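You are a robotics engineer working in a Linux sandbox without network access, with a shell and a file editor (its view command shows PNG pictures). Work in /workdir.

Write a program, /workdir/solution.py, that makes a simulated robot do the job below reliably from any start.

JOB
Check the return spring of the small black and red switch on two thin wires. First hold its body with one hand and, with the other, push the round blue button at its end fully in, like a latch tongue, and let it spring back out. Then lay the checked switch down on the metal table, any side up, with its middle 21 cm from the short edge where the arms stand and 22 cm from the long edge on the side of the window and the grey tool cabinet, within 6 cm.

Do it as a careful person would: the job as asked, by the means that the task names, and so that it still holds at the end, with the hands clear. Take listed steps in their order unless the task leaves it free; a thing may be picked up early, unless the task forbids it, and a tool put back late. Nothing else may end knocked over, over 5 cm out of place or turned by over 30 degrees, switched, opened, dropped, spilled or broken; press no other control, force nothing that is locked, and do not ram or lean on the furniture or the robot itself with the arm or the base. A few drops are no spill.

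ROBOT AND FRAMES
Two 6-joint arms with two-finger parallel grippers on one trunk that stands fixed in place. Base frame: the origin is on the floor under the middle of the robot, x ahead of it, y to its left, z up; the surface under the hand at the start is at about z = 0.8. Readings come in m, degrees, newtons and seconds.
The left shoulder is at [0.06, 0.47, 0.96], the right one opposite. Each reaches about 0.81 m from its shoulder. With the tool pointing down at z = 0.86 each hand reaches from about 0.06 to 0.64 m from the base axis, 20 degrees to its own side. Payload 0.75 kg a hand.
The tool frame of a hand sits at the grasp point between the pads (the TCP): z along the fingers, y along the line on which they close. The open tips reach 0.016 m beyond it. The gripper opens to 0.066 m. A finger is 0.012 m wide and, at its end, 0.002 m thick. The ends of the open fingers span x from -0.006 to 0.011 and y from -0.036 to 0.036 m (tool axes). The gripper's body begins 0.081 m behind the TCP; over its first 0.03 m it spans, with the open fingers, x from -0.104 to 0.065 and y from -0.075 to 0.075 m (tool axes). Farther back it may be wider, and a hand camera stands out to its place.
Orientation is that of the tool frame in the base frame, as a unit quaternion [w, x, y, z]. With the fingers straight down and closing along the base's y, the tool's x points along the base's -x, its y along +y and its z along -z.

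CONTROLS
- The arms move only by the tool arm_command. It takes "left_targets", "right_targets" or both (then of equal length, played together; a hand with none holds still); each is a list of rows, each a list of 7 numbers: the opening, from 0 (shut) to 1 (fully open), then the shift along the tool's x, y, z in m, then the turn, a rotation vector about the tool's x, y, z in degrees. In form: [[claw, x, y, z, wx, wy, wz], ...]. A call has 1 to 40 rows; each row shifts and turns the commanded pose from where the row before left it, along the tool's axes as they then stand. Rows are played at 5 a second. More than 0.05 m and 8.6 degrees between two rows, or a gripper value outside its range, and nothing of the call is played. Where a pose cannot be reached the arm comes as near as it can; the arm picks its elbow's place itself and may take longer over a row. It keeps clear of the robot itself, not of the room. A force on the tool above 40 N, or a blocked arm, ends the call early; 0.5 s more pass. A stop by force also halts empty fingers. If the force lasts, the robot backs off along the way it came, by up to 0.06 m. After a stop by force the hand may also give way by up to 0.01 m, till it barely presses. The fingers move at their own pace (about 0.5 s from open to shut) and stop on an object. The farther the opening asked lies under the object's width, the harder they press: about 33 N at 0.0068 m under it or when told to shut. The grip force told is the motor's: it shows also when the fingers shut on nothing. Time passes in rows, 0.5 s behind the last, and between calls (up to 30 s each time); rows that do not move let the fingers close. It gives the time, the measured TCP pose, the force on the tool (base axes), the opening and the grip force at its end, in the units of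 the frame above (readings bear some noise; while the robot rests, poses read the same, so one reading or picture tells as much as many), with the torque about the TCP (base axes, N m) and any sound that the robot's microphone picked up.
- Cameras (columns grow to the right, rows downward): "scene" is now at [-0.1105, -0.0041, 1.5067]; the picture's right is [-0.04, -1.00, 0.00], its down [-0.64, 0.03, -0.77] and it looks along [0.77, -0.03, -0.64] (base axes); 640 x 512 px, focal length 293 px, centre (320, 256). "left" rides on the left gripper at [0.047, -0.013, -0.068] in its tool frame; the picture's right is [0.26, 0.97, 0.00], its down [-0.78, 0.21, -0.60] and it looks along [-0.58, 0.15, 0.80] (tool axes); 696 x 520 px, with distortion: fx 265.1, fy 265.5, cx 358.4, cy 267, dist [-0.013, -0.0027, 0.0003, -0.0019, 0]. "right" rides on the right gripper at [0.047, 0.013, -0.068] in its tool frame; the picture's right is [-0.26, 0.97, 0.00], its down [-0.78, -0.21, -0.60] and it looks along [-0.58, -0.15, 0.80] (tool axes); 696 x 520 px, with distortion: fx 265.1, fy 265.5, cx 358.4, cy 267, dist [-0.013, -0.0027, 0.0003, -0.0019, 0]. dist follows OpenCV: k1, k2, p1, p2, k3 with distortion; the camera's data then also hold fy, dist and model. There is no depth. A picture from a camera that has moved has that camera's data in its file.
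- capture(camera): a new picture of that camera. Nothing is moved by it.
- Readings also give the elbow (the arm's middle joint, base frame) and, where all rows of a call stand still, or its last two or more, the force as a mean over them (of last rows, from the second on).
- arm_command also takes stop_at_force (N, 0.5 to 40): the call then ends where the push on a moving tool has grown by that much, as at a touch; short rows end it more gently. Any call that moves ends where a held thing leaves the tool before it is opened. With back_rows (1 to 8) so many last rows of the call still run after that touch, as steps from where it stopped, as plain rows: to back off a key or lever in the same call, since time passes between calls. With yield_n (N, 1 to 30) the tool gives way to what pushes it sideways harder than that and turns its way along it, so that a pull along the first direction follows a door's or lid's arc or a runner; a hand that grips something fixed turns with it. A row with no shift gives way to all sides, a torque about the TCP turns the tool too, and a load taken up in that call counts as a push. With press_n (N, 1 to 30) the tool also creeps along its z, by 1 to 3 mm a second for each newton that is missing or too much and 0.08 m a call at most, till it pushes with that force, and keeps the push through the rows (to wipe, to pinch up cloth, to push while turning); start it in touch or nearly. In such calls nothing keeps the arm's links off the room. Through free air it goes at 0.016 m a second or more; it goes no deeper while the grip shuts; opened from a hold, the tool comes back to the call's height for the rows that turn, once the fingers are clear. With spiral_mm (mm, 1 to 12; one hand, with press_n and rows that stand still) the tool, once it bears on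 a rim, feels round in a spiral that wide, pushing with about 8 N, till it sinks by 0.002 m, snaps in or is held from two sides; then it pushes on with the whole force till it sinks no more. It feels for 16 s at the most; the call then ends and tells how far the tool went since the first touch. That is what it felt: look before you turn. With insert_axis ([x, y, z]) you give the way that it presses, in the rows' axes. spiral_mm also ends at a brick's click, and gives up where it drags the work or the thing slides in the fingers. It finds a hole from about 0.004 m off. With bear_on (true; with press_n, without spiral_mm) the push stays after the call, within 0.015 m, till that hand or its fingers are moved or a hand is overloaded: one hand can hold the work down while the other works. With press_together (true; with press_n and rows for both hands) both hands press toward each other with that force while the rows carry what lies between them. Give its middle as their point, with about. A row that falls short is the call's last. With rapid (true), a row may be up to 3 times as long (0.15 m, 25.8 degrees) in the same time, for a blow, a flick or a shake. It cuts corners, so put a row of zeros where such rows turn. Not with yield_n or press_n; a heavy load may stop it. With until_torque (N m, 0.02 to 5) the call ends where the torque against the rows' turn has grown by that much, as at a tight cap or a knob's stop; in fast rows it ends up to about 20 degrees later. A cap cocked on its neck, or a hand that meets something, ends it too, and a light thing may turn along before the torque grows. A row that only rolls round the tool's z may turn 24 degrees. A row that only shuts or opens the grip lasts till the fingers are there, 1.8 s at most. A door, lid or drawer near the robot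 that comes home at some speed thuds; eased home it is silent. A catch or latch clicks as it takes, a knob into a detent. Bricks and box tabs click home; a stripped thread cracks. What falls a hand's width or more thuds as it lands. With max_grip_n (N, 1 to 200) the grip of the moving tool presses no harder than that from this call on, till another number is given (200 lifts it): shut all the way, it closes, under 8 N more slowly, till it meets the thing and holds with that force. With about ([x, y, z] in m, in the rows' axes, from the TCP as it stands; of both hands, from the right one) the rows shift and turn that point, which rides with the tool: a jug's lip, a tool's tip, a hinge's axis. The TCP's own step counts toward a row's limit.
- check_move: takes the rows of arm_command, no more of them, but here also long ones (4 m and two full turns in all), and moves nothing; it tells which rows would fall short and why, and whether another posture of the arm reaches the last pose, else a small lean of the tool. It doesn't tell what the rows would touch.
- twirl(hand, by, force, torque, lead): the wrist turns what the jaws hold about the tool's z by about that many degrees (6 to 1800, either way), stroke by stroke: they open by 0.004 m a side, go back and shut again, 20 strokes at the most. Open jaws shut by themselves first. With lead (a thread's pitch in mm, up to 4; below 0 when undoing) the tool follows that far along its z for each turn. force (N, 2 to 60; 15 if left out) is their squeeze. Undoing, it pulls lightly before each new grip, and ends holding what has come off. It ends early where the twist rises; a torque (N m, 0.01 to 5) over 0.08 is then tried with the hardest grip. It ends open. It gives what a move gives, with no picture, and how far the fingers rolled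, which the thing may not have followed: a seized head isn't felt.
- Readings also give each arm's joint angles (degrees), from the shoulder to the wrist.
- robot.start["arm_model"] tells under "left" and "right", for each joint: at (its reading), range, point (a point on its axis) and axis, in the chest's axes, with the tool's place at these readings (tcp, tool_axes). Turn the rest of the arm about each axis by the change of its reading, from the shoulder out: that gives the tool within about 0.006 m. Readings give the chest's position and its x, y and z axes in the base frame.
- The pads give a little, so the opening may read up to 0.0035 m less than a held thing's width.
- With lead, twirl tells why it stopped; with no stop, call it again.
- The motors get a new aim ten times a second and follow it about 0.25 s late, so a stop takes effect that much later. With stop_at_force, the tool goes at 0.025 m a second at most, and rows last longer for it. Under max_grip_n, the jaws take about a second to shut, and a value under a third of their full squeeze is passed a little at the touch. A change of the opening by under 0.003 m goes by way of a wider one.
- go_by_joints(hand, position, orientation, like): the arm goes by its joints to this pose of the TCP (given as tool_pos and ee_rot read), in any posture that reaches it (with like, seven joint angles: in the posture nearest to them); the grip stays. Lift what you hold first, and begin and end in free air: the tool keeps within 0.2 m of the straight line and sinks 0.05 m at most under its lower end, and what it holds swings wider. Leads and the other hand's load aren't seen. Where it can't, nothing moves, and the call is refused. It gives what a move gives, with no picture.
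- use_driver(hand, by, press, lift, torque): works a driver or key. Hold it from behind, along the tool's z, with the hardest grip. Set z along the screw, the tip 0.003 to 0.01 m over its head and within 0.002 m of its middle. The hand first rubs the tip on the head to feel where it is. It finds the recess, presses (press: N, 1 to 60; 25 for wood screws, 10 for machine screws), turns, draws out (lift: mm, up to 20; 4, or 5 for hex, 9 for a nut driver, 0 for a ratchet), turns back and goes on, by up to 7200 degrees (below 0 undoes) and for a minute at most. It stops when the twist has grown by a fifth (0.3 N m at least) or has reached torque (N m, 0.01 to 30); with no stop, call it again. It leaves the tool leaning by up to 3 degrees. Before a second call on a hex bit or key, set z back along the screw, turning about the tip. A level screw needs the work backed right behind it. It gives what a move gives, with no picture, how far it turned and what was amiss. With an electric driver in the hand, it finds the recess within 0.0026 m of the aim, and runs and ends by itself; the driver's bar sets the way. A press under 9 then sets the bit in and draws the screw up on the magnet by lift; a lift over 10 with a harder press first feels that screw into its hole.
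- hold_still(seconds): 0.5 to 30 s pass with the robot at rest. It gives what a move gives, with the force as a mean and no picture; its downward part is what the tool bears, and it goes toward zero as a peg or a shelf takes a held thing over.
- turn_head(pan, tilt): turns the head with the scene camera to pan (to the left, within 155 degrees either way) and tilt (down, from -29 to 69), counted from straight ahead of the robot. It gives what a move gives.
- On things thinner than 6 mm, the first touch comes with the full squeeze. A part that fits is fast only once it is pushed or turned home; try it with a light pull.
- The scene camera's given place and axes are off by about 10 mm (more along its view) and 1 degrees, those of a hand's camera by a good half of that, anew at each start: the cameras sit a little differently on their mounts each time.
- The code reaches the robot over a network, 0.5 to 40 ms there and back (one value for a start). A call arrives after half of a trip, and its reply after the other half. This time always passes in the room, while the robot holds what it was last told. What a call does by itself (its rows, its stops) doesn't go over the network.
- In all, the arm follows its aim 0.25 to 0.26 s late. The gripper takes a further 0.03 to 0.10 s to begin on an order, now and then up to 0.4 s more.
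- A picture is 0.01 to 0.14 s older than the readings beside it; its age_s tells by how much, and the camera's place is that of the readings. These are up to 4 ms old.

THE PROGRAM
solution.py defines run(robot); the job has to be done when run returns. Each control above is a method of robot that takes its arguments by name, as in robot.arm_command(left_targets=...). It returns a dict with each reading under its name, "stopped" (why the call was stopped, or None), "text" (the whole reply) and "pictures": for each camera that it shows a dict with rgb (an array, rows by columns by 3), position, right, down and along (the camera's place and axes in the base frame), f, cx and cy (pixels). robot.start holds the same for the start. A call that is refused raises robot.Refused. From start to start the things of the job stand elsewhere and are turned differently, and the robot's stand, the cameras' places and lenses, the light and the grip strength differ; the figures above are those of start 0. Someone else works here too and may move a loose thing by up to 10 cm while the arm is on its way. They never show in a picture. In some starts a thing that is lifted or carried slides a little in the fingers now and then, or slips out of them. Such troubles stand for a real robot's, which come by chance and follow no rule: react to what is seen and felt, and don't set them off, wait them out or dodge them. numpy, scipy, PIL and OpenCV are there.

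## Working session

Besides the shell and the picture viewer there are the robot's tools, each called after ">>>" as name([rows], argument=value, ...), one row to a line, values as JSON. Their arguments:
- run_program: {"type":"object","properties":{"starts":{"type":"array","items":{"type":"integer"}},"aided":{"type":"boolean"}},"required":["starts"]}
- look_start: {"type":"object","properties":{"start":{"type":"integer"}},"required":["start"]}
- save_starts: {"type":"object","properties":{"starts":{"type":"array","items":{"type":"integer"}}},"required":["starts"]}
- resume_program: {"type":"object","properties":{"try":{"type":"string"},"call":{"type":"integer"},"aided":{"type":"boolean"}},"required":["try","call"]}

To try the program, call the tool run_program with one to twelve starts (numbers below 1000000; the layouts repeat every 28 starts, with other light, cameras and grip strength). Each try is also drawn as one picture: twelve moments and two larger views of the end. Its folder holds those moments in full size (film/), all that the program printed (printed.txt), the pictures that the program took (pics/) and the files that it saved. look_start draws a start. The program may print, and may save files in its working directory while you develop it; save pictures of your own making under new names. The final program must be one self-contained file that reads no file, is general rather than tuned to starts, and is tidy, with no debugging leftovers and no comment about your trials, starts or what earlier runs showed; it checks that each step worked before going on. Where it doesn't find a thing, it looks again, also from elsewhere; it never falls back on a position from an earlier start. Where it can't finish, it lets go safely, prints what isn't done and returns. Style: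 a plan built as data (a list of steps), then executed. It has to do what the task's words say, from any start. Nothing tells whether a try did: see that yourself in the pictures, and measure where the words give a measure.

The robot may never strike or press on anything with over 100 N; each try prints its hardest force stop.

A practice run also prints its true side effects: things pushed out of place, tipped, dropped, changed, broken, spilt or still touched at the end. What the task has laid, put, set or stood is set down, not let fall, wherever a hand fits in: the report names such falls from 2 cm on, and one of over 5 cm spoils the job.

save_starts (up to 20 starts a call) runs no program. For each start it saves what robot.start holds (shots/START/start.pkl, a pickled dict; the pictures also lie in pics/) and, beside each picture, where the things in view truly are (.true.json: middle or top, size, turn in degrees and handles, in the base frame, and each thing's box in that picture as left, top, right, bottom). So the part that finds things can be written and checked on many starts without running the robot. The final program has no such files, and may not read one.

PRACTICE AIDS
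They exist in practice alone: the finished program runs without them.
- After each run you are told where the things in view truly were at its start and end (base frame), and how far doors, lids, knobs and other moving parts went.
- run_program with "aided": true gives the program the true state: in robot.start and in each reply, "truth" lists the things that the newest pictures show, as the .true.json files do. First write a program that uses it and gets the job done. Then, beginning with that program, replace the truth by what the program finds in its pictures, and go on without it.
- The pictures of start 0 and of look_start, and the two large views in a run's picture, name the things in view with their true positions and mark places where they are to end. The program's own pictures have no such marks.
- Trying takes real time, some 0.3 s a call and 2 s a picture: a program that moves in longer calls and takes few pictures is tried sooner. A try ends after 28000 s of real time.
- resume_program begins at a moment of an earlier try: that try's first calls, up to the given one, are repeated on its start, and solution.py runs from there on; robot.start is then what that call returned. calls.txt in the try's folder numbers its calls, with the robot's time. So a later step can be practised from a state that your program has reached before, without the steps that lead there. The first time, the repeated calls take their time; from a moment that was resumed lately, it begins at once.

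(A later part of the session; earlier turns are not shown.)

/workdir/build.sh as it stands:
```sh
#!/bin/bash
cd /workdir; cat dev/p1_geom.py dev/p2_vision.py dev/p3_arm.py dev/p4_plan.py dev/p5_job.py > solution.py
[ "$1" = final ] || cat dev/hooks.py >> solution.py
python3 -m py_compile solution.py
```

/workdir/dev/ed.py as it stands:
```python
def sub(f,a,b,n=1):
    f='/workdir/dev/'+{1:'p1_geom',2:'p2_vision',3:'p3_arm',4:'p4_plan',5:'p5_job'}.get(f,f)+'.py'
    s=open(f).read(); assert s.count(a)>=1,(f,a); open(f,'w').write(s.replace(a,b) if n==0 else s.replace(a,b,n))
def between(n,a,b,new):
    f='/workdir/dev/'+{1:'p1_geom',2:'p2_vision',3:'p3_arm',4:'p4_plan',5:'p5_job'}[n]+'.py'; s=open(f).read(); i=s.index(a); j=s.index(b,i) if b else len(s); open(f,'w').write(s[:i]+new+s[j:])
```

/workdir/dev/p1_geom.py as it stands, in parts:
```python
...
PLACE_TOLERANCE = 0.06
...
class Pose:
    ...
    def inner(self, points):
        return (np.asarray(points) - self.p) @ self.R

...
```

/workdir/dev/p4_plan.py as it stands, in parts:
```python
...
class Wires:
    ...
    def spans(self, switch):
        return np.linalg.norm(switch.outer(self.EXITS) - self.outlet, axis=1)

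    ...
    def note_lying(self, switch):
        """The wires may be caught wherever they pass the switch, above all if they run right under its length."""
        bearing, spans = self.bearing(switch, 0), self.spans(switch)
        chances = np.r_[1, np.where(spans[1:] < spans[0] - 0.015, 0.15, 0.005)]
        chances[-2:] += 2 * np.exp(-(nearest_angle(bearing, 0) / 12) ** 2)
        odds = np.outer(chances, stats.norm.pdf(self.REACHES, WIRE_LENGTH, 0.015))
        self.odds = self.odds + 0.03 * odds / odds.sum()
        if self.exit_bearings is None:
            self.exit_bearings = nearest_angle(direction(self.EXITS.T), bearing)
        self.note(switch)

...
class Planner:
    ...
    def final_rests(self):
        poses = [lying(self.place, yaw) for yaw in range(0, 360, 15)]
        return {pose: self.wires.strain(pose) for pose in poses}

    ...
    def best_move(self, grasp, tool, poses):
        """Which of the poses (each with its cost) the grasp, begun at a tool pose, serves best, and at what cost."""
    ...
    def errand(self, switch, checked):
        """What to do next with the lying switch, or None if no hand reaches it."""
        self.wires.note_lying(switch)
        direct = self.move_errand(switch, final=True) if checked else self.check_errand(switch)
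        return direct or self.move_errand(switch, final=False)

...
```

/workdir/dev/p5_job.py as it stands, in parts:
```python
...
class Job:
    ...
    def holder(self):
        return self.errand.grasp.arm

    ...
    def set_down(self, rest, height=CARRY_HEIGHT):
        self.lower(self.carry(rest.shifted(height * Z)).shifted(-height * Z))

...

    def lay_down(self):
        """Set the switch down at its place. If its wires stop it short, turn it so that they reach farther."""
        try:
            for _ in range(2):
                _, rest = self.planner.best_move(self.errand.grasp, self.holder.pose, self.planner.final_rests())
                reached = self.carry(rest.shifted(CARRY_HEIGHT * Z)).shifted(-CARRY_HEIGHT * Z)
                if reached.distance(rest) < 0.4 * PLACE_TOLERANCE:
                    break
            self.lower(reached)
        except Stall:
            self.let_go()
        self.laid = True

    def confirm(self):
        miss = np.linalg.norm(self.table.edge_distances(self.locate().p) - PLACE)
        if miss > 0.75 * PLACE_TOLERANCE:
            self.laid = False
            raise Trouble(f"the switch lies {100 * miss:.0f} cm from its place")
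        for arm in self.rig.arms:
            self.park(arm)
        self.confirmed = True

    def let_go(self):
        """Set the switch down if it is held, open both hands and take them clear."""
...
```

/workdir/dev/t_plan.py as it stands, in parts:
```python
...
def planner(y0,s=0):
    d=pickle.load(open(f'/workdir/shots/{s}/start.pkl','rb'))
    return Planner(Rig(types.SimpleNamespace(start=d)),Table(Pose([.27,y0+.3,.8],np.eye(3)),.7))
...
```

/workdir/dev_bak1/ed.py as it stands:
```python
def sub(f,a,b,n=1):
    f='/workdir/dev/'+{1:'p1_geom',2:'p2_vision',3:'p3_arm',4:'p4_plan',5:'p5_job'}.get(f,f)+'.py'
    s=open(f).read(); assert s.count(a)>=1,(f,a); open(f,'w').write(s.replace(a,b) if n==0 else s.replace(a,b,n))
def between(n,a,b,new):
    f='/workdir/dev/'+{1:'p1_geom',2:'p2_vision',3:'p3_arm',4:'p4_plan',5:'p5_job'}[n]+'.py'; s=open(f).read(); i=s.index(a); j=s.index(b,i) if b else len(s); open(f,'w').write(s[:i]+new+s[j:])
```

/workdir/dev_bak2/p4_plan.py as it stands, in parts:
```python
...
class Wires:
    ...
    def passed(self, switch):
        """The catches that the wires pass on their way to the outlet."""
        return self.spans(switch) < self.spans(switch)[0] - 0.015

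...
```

View /workdir/v/a.png

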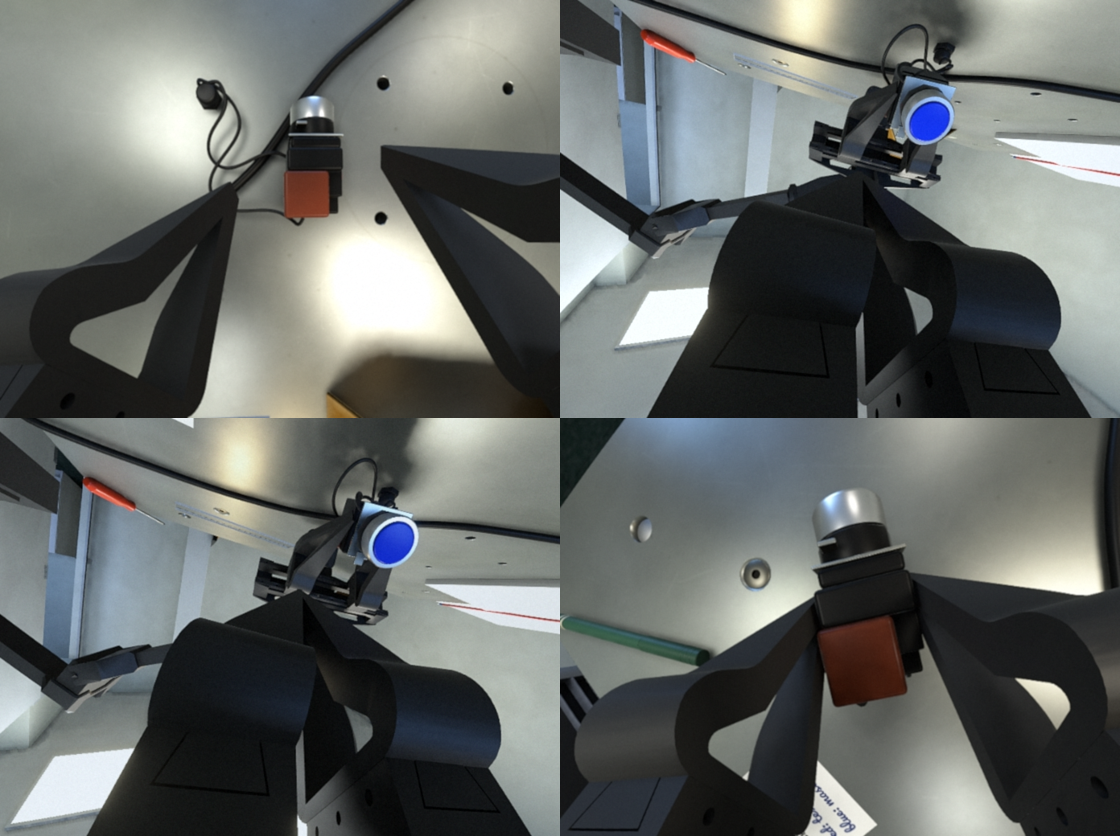

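```bash
cd /workdir/dev && python3 - <<'E'
from ed import *
between(5,'    def lay_down(self):','    def confirm(self):','''    def lay_down(self):
        """Set the switch down at its place, or as near to it as the wires allow in this grasp."""
        _, rest = self.planner.best_move(self.errand.grasp, self.holder.pose, self.planner.final_rests())
        try:
            self.set_down(rest)
        except Stall:
            self.let_go()
        self.laid = True

''')
sub(5,'miss > 0.75 * PLACE_TOLERANCE','miss > 0.7 * PLACE_TOLERANCE')
sub(4,'''        chances = np.r_[1, np.where(spans[1:] < spans[0] - 0.015, 0.15, 0.005)]
''','''        passed = (spans < spans[0] - 0.015) & (self.EXITS[:, 1] * switch.inner(self.outlet)[1] > 0)
        chances = np.r_[1, np.where(passed[1:], 0.25, 0.005)]
''')
E
python3 t_plan.py | grep -A1 "^3 \|^6 \|^8 \|^12 \|^14 " | cut -c1-170; cd ..; ./build.sh; cat dev/p2_vision.py
```

```text
3 0.15 94 11044 left f0 l-36 r-5 s-0 c0.6/1.3 j7 -112>-64 b -3/1.5 > -30/0.5 rest [0.22 0.34] 50
        11044 left f0 l10 r0 s-0 c0.0/6.7 j7 -96>103>0 b -30/0.5 > 127/0.9 > -17/2.1 check [0.25 0.31] y-110 p32 rest [0.21 0.22] -30 6.7s
--
6 -0.1 72 70202 right f1 l30 r-5 s-0 c0.4/7.6 j7 110>79>86 b 50/0.8 > 189/1.4 > 193/3.0 check [0.25 0.23] y110 p22 rest [0.21 0.22] 120 1.1s
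7 -0.1 51 70200 right f0 l40 r0 s-0 c1.2/3.3 j7 -60>-107>-89 b 81/2.0 > 205/0.1 > 208/0.9 check [0.25 0.27] y110 p22 rest [0.21 0.22] 105 1.0s
8 -0.1 91 70202 right f1 l30 r-10 s-0 c0.9/6.0 j7 95>66>94 b 51/0.7 > 205/0.5 > 208/3.1 check [0.25 0.27] y110 p22 rest [0.21 0.22] 105 0.5s
9 0.1 -112 90000 left f1 l5 r0 s-0 c0.0/0.4 j7 -112>-98>-4 b 119/1.4 > 142/0.0 > 163/0.1 check [0.22 0.35] y-110 p22 rest [0.21 0.22] 150 1.2s
--
12 0.1 84 72020 left f1 l-5 r-5 s-0 c0.3/4.2 j7 54>-90>90 b -71/0.2 > -231/0.3 > -107/1.6 check [0.25 0.31] y-110 p42 rest [0.21 0.22] 60 0.5s
13 0.05 -79 90000 right f0 l-28 r5 s-10 c0.6/1.0 j7 106>149 b 176/0.1 > 120/0.1 rest [0.22 0.34] -100
--
14 0.1 -31 63010 left f0 l10 r0 s-0 c0.0/5.7 j7 7>82>-103 b -66/2.2 > 72/0.6 > -107/0.9 check [0.22 0.27] y-90 p22 rest [0.21 0.22] 60 1.0s
15 0.0 27 90000 left f1 l40 r-15 s-20 c3.5/5.0 j7 115>-105 b -167/0.1 > -255/0.1 rest [0.21 0.32] -100
# ---------------------------------------------------------------- pictures

class View:
    """A picture with its camera. For a hand camera, mount corrects the camera's given pose."""

    def __init__(self, picture, mount=None):
        self.rgb = np.asarray(picture["rgb"], np.float32)
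        self.camera = Pose(picture["position"], axes_along(picture["along"], picture["right"]))
        if mount is not None:
            self.camera = self.camera @ mount
        self.focal = np.array([picture["f"], picture.get("fy", picture["f"])])
        self.centre = np.array([picture["cx"], picture["cy"]])
        self.dist = np.asarray(picture.get("dist", np.zeros(5)), float)
        self.usable = np.ones(self.rgb.shape[:2], np.float32)

    def lens(self, local):
        """Pixels of points given in the camera's axes; what lies behind it falls far outside."""
        x, y = np.moveaxis(np.clip(local[..., :2] / np.maximum(local[..., 2:], 1e-6), -2, 2), -1, 0)
        k1, k2, p1, p2, k3 = self.dist
        r2 = x * x + y * y
        radial = 1 + r2 * (k1 + r2 * (k2 + r2 * k3))
        bent = np.stack([x * radial + 2 * p1 * x * y + p2 * (r2 + 2 * x * x),
                         y * radial + 2 * p2 * x * y + p1 * (r2 + 2 * y * y)], -1)
        return bent * self.focal + self.centre

    def pixels(self, points):
        return self.lens(self.camera.inner(points))

    def rays(self, pixels):
        flat = (pixels - self.centre) / self.focal
        for _ in range(4):
            flat += (pixels - self.lens(np.insert(flat, 2, 1, axis=1))) / self.focal
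        return np.insert(flat, 2, 1, axis=1) @ self.camera.R.T

    def sample(self, grid):
        """Colours seen at a 2-D grid of points, and whether each point is in clear view."""
        at = self.pixels(grid).astype(np.float32)
        return (cv2.remap(self.rgb, at, None, cv2.INTER_LINEAR),
                cv2.remap(self.usable, at, None, cv2.INTER_LINEAR) > 0.99)


def soft_step(value, width):
    return 0.5 + 0.5 * np.tanh(value / width)


def brightness(rgb):
    return np.log(rgb.mean(-1) + 10)


def redness(rgb):
    r, g, b = np.moveaxis(rgb, -1, 0)
    return (r - g - 0.5 * np.maximum(g - b, 0)) / (r + g + b + 30)


def blueness(rgb):
    r, g, b = np.moveaxis(rgb, -1, 0)
    return (b - g - 0.5 * np.maximum(g - r, 0)) / (r + g + b + 30)


def colour_shares(rgb, seen):
    """How black, red and blue each pixel is (0 to 1), in a patch that is mostly table."""
    light = brightness(rgb)
    darkest, table = np.percentile(light[seen] if seen.any() else light, [0.5, 60])
    red = soft_step(redness(rgb) - 0.09, 0.04)
    blue = soft_step(blueness(rgb) - 0.17, 0.05)
    limit = min(darkest + 0.55 * (table - darkest), table - 0.4)
    return soft_step(limit - light, 0.3) * (1 - red) * (1 - blue), red, blue


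def level_grid(xs, ys, z):
    x, y = np.meshgrid(xs, ys, indexing="ij")
    return np.stack([x, y, np.full_like(x, z)], -1)


def read_at(image, pixels):
    return ndimage.map_coordinates(image, [pixels[..., 1], pixels[..., 0]], order=1, mode="nearest")


# ---------------------------------------------------------------- seeing the table

class Table(namedtuple("Table", "corner width")):
    """The table top; corner is its near left one, with x along the long edge."""

    def spot(self, from_near, from_left):
        return self.corner.outer([from_near, -from_left, AXIS_Z - TABLE_Z])

    def edge_distances(self, points):
        return self.corner.inner(points)[..., :2] * [1, -1]


def find_table(view):
    """The bright table top against the dark floor, from its near, left and right edges."""
    xs, ys = np.arange(0.1, 0.75, 0.003), np.arange(-0.8, 0.8, 0.003)
    rgb, seen = view.sample(level_grid(xs, ys, TABLE_Z))
    light = brightness(rgb)
    floor, top = np.percentile(light[seen], [20, 85])
    bright = ndimage.binary_closing(seen & (light > (floor + top) / 2), np.ones((3, 7)))
    labels, count = ndimage.label(ndimage.binary_opening(ndimage.binary_fill_holes(bright),
                                                         np.ones((21, 21))))
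    if not count:
        return None
    area = labels == 1 + np.argmax(np.bincount(labels.ravel())[1:])
    rows = np.flatnonzero(area.sum(1) > 0.7 * area.sum(1).max())[10:80]
    columns = np.flatnonzero(area.sum(0) > 0.5 * area.sum(0).max())[10:-10]
    if len(rows) < 40 or len(columns) < 100:
        return None
    near = np.column_stack([xs[area[:, columns].argmax(0)], ys[columns]])
    right = np.column_stack([xs[rows], ys[area[rows].argmax(1)]])
    left = np.column_stack([xs[rows], ys[::-1][area[rows, ::-1].argmax(1)]])
    R = turn(Z, -np.degrees(np.arctan(stats.siegelslopes(near[:, 0], near[:, 1])[0])))
    edges = [near @ R[:2, 0], left @ R[:2, 1], right @ R[:2, 1]]
    if max(stats.median_abs_deviation(edge) for edge in edges) > 0.006:
        return None
    near, left, right = [np.median(edge) for edge in edges] + 0.0015 * np.array([-1, 1, -1])
    return Table(Pose(R @ [near, left, TABLE_Z], R), left - right)


# ---------------------------------------------------------------- seeing the fingers

def finger_outline(side, opening):
    """Straight edges (from, to; tool frame) of a finger as its hand's camera sees it."""
    edges = np.array([[[-15.2, 3.9, -24.0], [-1.9, 0.3, 13.0]],
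                      [[1.1, 0.0, 16.0], [6.9, 0.0, 16.0]],
                      [[9.5, 3.5, 13.0], [15.2, 14.4, -14.0]]]) / 1000
    return (edges + Y * opening / 2) * [1, side, 1]


def find_mount(view, tool, opening):
    """How the hand camera really sits, from where it sees the open fingers against the table."""
    spans = [(a, b, side) for side in (-1, 1) for a, b in finger_outline(side, opening)]
    points = np.concatenate([np.linspace(a, b, 10) for a, b, _ in spans])
    ahead = points + np.repeat([side * 1e-4 * unit(b - a) for a, b, side in spans], 10, 0)
    points, ahead = view.camera.inner(tool.outer(points)), view.camera.inner(tool.outer(ahead))
    grey = cv2.GaussianBlur(view.rgb.mean(-1), (0, 0), 0.7)
    light = np.log(grey + 10)

    def outline(place):
        at = view.lens(place(points))
        along = view.lens(place(ahead)) - at
        return at, along[..., ::-1] * [1, -1] / np.linalg.norm(along, axis=-1, keepdims=True)

    def as_pose(error):
        return Pose(error[:3], turn(error[3:], 1))

    shifts = np.mgrid[-16:17:1.5, -16:17:1.5, -16:17:2].reshape(3, -1).T / 1000
    at, out = outline(lambda local: local - shifts[:, None])
    contrast = np.clip(read_at(light, at + 5 * out) - read_at(light, at - 5 * out), -1, 0.7)
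    error = np.r_[shifts[contrast.mean(1).argmax()], 0, 0, 0]
    spread = np.array([0.005] * 3 + [0.4] * 3)
    for reach in (7, 4, 3):
        at, out = outline(as_pose(error).inner)
        line = at + np.linspace(-reach, reach, 61)[:, None, None] * out
        rise = read_at(grey, line + out) - read_at(grey, line - out)
        found, sharp = line[rise.argmax(0), np.arange(len(at))], rise.max(0) > 12

        def misfit(error):
            return ((found - outline(as_pose(error).inner)[0]) * out).sum(1)

        error = optimize.least_squares(lambda e: np.r_[2 * misfit(e) * sharp, e / spread], error,
                                       loss="soft_l1", x_scale=spread).x
    matched = (sharp & (np.abs(misfit(error)) < 1.5)).reshape(2, -1).mean(1)
    return as_pose(error) if matched.min() > 0.65 else None


def find_head_error(view, tool, opening):
    """By how much the head camera is turned (about its own axes), from where it sees the open fingers."""
    back = np.linspace(0.004, 0.05, 10)
    stem = FINGERTIP + Y * opening / 2 - np.outer(back, Z)
    flare = np.outer(back, Y)
    on_finger = stem + 0.001 * Y + 0.25 * flare
    beside = np.concatenate([stem - 0.007 * Y, stem + 0.01 * Y + 0.4 * flare,
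                             stem[0] + np.outer(0.016 + 0.2 * back, Z)])
    shifts = np.mgrid[-22:22.1:0.5, -22:22.1:0.5].reshape(2, -1).T
    light = brightness(view.rgb)

    def light_at(points):
        at = view.pixels(tool.outer(np.concatenate([points, points * [1, -1, 1]])))
        return read_at(light, at + shifts[:, None]).mean(1)

    contrast = light_at(beside) - light_at(on_finger)
    right, down = np.degrees(shifts[contrast.argmax()] / view.focal)
    return np.array([down, -right, 0]) if contrast.max() > 0.4 else None


def hide_fingers(view, tool, opening):
    for side in (-1, 1):
        lower, tip, upper = view.pixels(tool.outer(finger_outline(side, opening)))
        shape = np.int32([lower[1] + 900 * unit(lower[0] - lower[1]),
                          tip[0] + 0.4 * (tip[0] - tip[1]), tip[1] + 0.4 * (tip[1] - tip[0]),
                          upper[0] + 900 * unit(upper[1] - upper[0])])
        cv2.fillPoly(view.usable, [shape], 0)
        cv2.polylines(view.usable, [shape], True, 0, 9)


# ---------------------------------------------------------------- seeing the switch

BLACK, RED, BLUE, STEEL = 1, 2, 3, 4


def block(colour, *spans_mm):
    return colour, np.array(list(product(*spans_mm))) / 1000


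def drum(colour, span_mm, radius_mm):
    return colour, np.array([[x, radius_mm * np.cos(a), radius_mm * np.sin(a)]
                             for x in span_mm for a in np.arange(20) * np.pi / 10]) / 1000


SIDE_TAB = 0
SWITCH_PARTS = [
    block(RED, (-14, -6), (-18.5, -16.5), (-10.5, 5)),
    block(RED, (-36, -9), (-6.5, 20), (2, 18)),
    block(BLACK, (-34.5, -9), (-16.5, 16.5), (-16.5, 1)),
    block(BLACK, (-24, -9), (-16.5, -6.5), (1, 10)),
    block(BLACK, (-9, 5), (-15.5, 18), (-16.5, 17)),
    block(BLACK, (5, 13), (-15.5, 15.5), (-15.5, 15.5)),
    block(STEEL, (13, 14), (-16.5, 16.5), (-16.5, 16.5)),
    drum(BLACK, (14, 25.5), 13.8),
    drum(STEEL, (25.5, 38.8), 14.5),
    drum(BLUE, (38.8, 39.5), 1000 * BUTTON_RADIUS),
]
PART_POINTS = np.concatenate([points for _, points in SWITCH_PARTS])
PART_STARTS = np.cumsum([0] + [len(points) for _, points in SWITCH_PARTS])
PART_LOW = np.array([points.min(0) for _, points in SWITCH_PARTS])
PART_HIGH = np.array([points.max(0) for _, points in SWITCH_PARTS])

Sighting = namedtuple("Sighting", "score pose")


class Patch:
    """An undistorted close-up around a point, against which poses of the switch are scored."""

    def __init__(self, view, point, grain):
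        sight = point - view.camera.p
        self.camera = Pose(view.camera.p, axes_along(sight, view.camera.R[:, 0]))
        self.range, self.grain, self.half = np.linalg.norm(sight), grain, int(0.075 / grain)
        across = np.arange(-self.half, self.half + 1) * grain
        rgb, self.seen = view.sample(self.camera.outer(level_grid(across, across, self.range).swapaxes(0, 1)))
        black, red, blue = colour_shares(rgb, self.seen)
        self.black, self.red, self.blue, coloured = black, red, blue, red + blue
        gains = np.stack([np.zeros_like(black), 2 * black + 0.5 * coloured - 1,
                          2.5 * red + 0.8 * black - 1, 3 * blue + 0.5 * black - 1,
                          -0.3 * black - coloured])
        self.area = 0.06 * 0.034 / grain ** 2
        self.gains = (gains * self.seen / self.area).astype(np.float32).ravel()
        self.index = np.arange(black.size, dtype=np.int32).reshape(black.shape)
        light = cv2.GaussianBlur(brightness(rgb), (0, 0), 0.8)
        blur = max(grain, self.range / view.focal[0])
        clear = ndimage.binary_erosion(self.seen, iterations=2)
        self.edges = [(np.tanh(np.abs(np.gradient(light, axis=axis)) * blur / grain / 0.08) - 0.3)
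                      * clear * 0.003 / grain / self.area for axis in (0, 1)]
        self.spectra = self.spectrum([*self.gains.reshape(gains.shape)[1:], *self.edges])

    def spectrum(self, layers):
        return fft.rfft2(np.float32(layers), [2 * fft.next_fast_len(int(1.25 * self.half))] * 2)

    def draw(self, pose):
        """The switch's colours by pixel. Its parts are stacked along x, and painted from the farthest on."""
        local = self.camera.inner(pose.outer(PART_POINTS))
        at = local[:, :2] / np.maximum(local[:, 2:], 0.01) * (self.range / self.grain) + self.half
        at = np.int32(16 * at)
        eye = np.maximum(pose.inner(self.camera.p), [-0.02, -np.inf, -np.inf])
        gaps = np.abs(eye - np.clip(eye, PART_LOW, PART_HIGH)) @ [1000, 1, 1]
        gaps[SIDE_TAB] = 0 if eye[1] < PART_HIGH[SIDE_TAB, 1] else np.inf
        labels = np.zeros(self.seen.shape, np.int32)
        for part in np.argsort(-gaps):
            hull = cv2.convexHull(at[PART_STARTS[part]:PART_STARTS[part + 1]])
            cv2.fillConvexPoly(labels, hull, SWITCH_PARTS[part][0], cv2.LINE_8, 4)
        return labels

    def score(self, pose):
        labels = self.draw(pose)
        return float(self.gains[labels * labels.size + self.index].sum()
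                     + self.edges[0][1:][labels[1:] != labels[:-1]].sum()
                     + self.edges[1][:, 1:][labels[:, 1:] != labels[:, :-1]].sum())

    def best_slide(self, pose):
        """The pose slid over the table to where its picture matches best, of all shifts at once."""
        labels = self.draw(pose)
        layers = ([labels == colour for colour in (BLACK, RED, BLUE, STEEL)]
                  + [labels != np.roll(labels, 1, axis) for axis in (0, 1)])
        scores = fft.irfft2((self.spectra * self.spectrum(layers).conj()).sum(0))
        shifts = np.arange(-self.half // 2, self.half // 2 + 1)
        local = self.camera.inner(pose.p)
        rays = (local / local[2] + level_grid(shifts, shifts, 0) * self.grain / self.range) @ self.camera.R.T
        places = self.camera.p + rays * (AXIS_Z - self.camera.p[2]) / np.minimum(rays[..., 2:], -0.01)
        within = np.linalg.norm(places - self.camera.outer(self.range * Z), axis=2) < 0.07
        best = np.where(within, scores[np.ix_(shifts, shifts)].T, -np.inf).argmax()
        return Pose(places.reshape(-1, 3)[best], pose.R)

    def sighting(self, pose):
        """The pose with a score that compares between patches: per area, with some colour, and table all round."""
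        labels = self.draw(pose)
        gap = ndimage.distance_transform_edt(labels == 0) * self.grain
        ring = (gap > 0.005) & (gap < 0.015) & self.seen
        clutter = self.black[ring].mean() if ring.any() else 1
        labels *= self.seen
        area = max(np.isin(labels, (BLACK, RED, BLUE)).sum(), 0.6 * self.area)
        coloured = (self.red[labels == RED].sum() + self.blue[labels == BLUE].sum()) / area
        return Sighting(self.score(pose) * self.area / area + min(3 * coloured, 0.3) - clutter, pose)


def climb(score, place, size, rounds):
    """Local search for the best-scoring pose; place maps size numbers near 0 to a pose."""
    simplex = np.vstack([np.zeros(size), np.eye(size)]) - 0.25
    best = optimize.minimize(lambda v: -score(place(v)), np.zeros(size), method="Nelder-Mead",
                             options=dict(initial_simplex=simplex, maxfev=rounds, xatol=0.03, fatol=0.003))
    return Sighting(-best.fun, place(best.x))


def best_few(sightings, count):
    return sorted(sightings, key=lambda sighting: -sighting.score)[:count]


def fit_lying(view, point):
    """Poses of a switch lying flat near the point, over every heading and side, best first."""
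    patch = Patch(view, point, 0.0015)

    def slide(start):
        return lambda v: Pose(start.p + [0.005 * v[0], 0.005 * v[1], 0], turn(Z, 10 * v[2]) @ start.R)

    rough = []
    for yaw, roll in product(range(0, 360, 15), range(0, 360, 90)):
        pose = patch.best_slide(patch.best_slide(Pose(point, turn(Z, yaw) @ turn(X, roll))))
        rough.append(Sighting(patch.score(pose), pose))
    fine = [climb(patch.score, slide(pose), 3, 60) for _, pose in best_few(rough, 16)]
    return [pose for _, pose in best_few(fine, 16) if np.linalg.norm(pose.p - point) < 0.08]


def fit_close(view, start):
    """Refine a pose in all six freedoms, since a hand camera's given pose is some degrees off."""
    patch = Patch(view, start.p, 0.0008)
    slack = 0.006 + 0.06 * np.linalg.norm((start.p - view.camera.p)[:2])
    upright = np.round(start.R[2])

    def score(pose):
        tilt = np.degrees(np.linalg.norm(pose.R[2] - upright))
        return patch.score(pose) - 0.015 * ((pose.p[2] - AXIS_Z) / slack) ** 2 - 0.015 * (tilt / 6) ** 2

    def float_about(pose, step):
        return lambda v: Pose(pose.p + patch.camera.R @ (step * v[:3] * [0.003, 0.003, 0.08 * patch.range]),
                              turn(v[3:], 6 * step) @ pose.R)

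    sighting = climb(score, float_about(start, 1.0), 6, 200)
    return climb(score, float_about(sighting.pose, 0.6), 6, 200)


def dark_spots(view, around, radius):
    """Where something black, red or blue and about as big as the switch lies on the table."""
    across = np.arange(-radius, radius, 0.002)
    grid = level_grid(around[0] + across, around[1] + across, AXIS_Z)
    rgb, seen = view.sample(grid)
    seen &= np.hypot(*np.meshgrid(across, across)) < radius
    if seen.sum() < 1000:
        return []
    marked = sum(colour_shares(rgb, seen)) * seen
    density = cv2.GaussianBlur(marked, (0, 0), 7) - cv2.GaussianBlur(marked, (0, 0), 20)
    peaks = np.argwhere((density == ndimage.maximum_filter(density, 21)) & (density > 0.2) & seen)
    return [grid[tuple(peak)] for peak in sorted(peaks, key=lambda peak: -density[tuple(peak)])[:3]]


def find_switch(view, around, radius, last=None):
    """The best sighting of the switch lying on the table near a point, or None; last is an earlier sighting."""
    candidates = [[last.pose]] if last else []
    for spot in dark_spots(view, around, radius):
        candidates.append([])
        for pose in fit_lying(view, spot):
            if all(pose.angle(other) > 25 for other in candidates[-1]):
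                candidates[-1].append(pose)
    sightings = []
    for poses in filter(None, candidates):
        pose = poses[0]
        if pose.distance(view.camera) < 0.3:
            _, pose = best_few([fit_close(view, start) for start in poses[:4]], 1)[0]
        sightings.append(Patch(view, pose.p, 0.001).sighting(pose))
    globals().get("DBG", []).append(sightings)
    sightings = [sighting for sighting in sightings if sighting.score > 0.5]
    return best_few(sightings, 1)[0] if sightings else None


def find_hold(view, tool, hold):
    """The tool's pose on the held switch, which may have slid or swivelled between the pads; or None."""
    patch = Patch(view, tool.outer(PINCH), 0.001)

    def slide(start):
        def place(v):
            R = turn(Y, 10 * v[0])
            return Pose(PINCH - R @ PINCH + [0.004 * v[1], 0, 0.004 * v[2]], R) @ start
        return place

    fits = []
    for roll in range(0, 360, 90):
        def score(pose):
            return patch.score(tool @ Pose(pose.p, pose.R @ turn(X, roll)))

        rough = [slide(hold.inverse())([swivel, 0, 0]) for swivel in np.arange(-9, 9.1, 1.5)]
        for start in sorted(rough, key=score)[-3:]:
            pose = climb(score, slide(start), 3, 60).pose
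            fits.append(Sighting(patch.sighting(tool @ Pose(pose.p, pose.R @ turn(X, roll))).score, pose))
    best = best_few(fits, 1)[0]
    globals().get("DBG", []).append(fits)
    return best.pose.inverse() if best.score > 0.5 else None


# ---------------------------------------------------------------- seeing the blue button

def button_rim(view, expected):
    """Pixels on the visible rim of the blue disc nearest to an expected point, or None."""
    blue = blueness(cv2.GaussianBlur(view.rgb, (0, 0), 0.8))
    radius = BUTTON_RADIUS * view.focal[0] / np.linalg.norm(expected - view.camera.p)
    marked = ndimage.binary_opening((blue > 0.12) & (view.usable > 0), iterations=2)
    _, labels, sizes, middles = cv2.connectedComponentsWithStats(np.uint8(ndimage.binary_fill_holes(marked)))
    share = sizes[:, cv2.CC_STAT_AREA] / (np.pi * radius ** 2)
    off = np.where((share > 0.2) & (share < 2.5), np.linalg.norm(middles - view.pixels(expected), axis=1), np.inf)
    if off.min() > 4 * radius:
        return None
    angles = np.radians(np.arange(0, 360, 4))
    rays = np.column_stack([np.cos(angles), np.sin(angles)])
    lines = middles[off.argmin()] + np.arange(0, 2.5 * radius, 0.1)[:, None, None] * rays
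    # Glare fades the blue gently, while at the rim it ends sharply.
    fall = -ndimage.gaussian_filter1d(read_at(blue * view.usable, lines), 8, axis=0, order=1)
    beyond = read_at(ndimage.distance_transform_edt(labels != off.argmin()), lines)
    rim = lines[(fall * (beyond < 0.5 * radius)).argmax(0), np.arange(len(rays))]
    rim = rim[read_at(cv2.erode(view.usable, np.ones((5, 5))), rim) > 0.99]
    return rim if len(rim) > 30 else None


def on_face(view, rays, face):
    """Where rays of a view meet the plane of the button's face, in the face's axes."""
    eye, ways = face.inner(view.camera.p), rays @ face.R
    return eye - ways * eye[2] / ways[:, 2:]


def find_button(view, expected, spread):
    """The button's face (z points into the switch) fitted to its rim; spread is how unsure its direction is."""
    rim = button_rim(view, expected.p)
    if rim is None:
        return None
    rays = view.rays(rim)

    def face(v):
        return Pose(expected.p + v[:3] / 1000, expected.R @ turn([v[3], v[4], 0], 1))

    def misfit(v):
        return (np.linalg.norm(on_face(view, rays, face(v)), axis=1) - BUTTON_RADIUS) / 0.0003

    first = np.r_[1000 * expected.R @ on_face(view, rays, expected).mean(0), 0, 0]
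    fit = optimize.least_squares(lambda v: np.r_[misfit(v), np.tile(v[3:] / spread, 4)], first,
                                 loss="soft_l1", diff_step=None).x
    return face(fit) if np.mean(np.abs(misfit(fit)) < 2) > 0.65 else None


def button_depth(view, face):
    """How deep the button seems to sit: seen aslant, its collar hides the near side of a sunk disc."""
    rim = on_face(view, view.rays(button_rim(view, face.p)), face)
    eye = face.inner(view.camera.p)
    toward = unit(eye * [1, 1, 0])
    hidden = np.ptp(rim @ np.cross(Z, toward)) - np.ptp(rim @ toward)
    return hidden * abs(eye[2]) / (eye @ toward)
```

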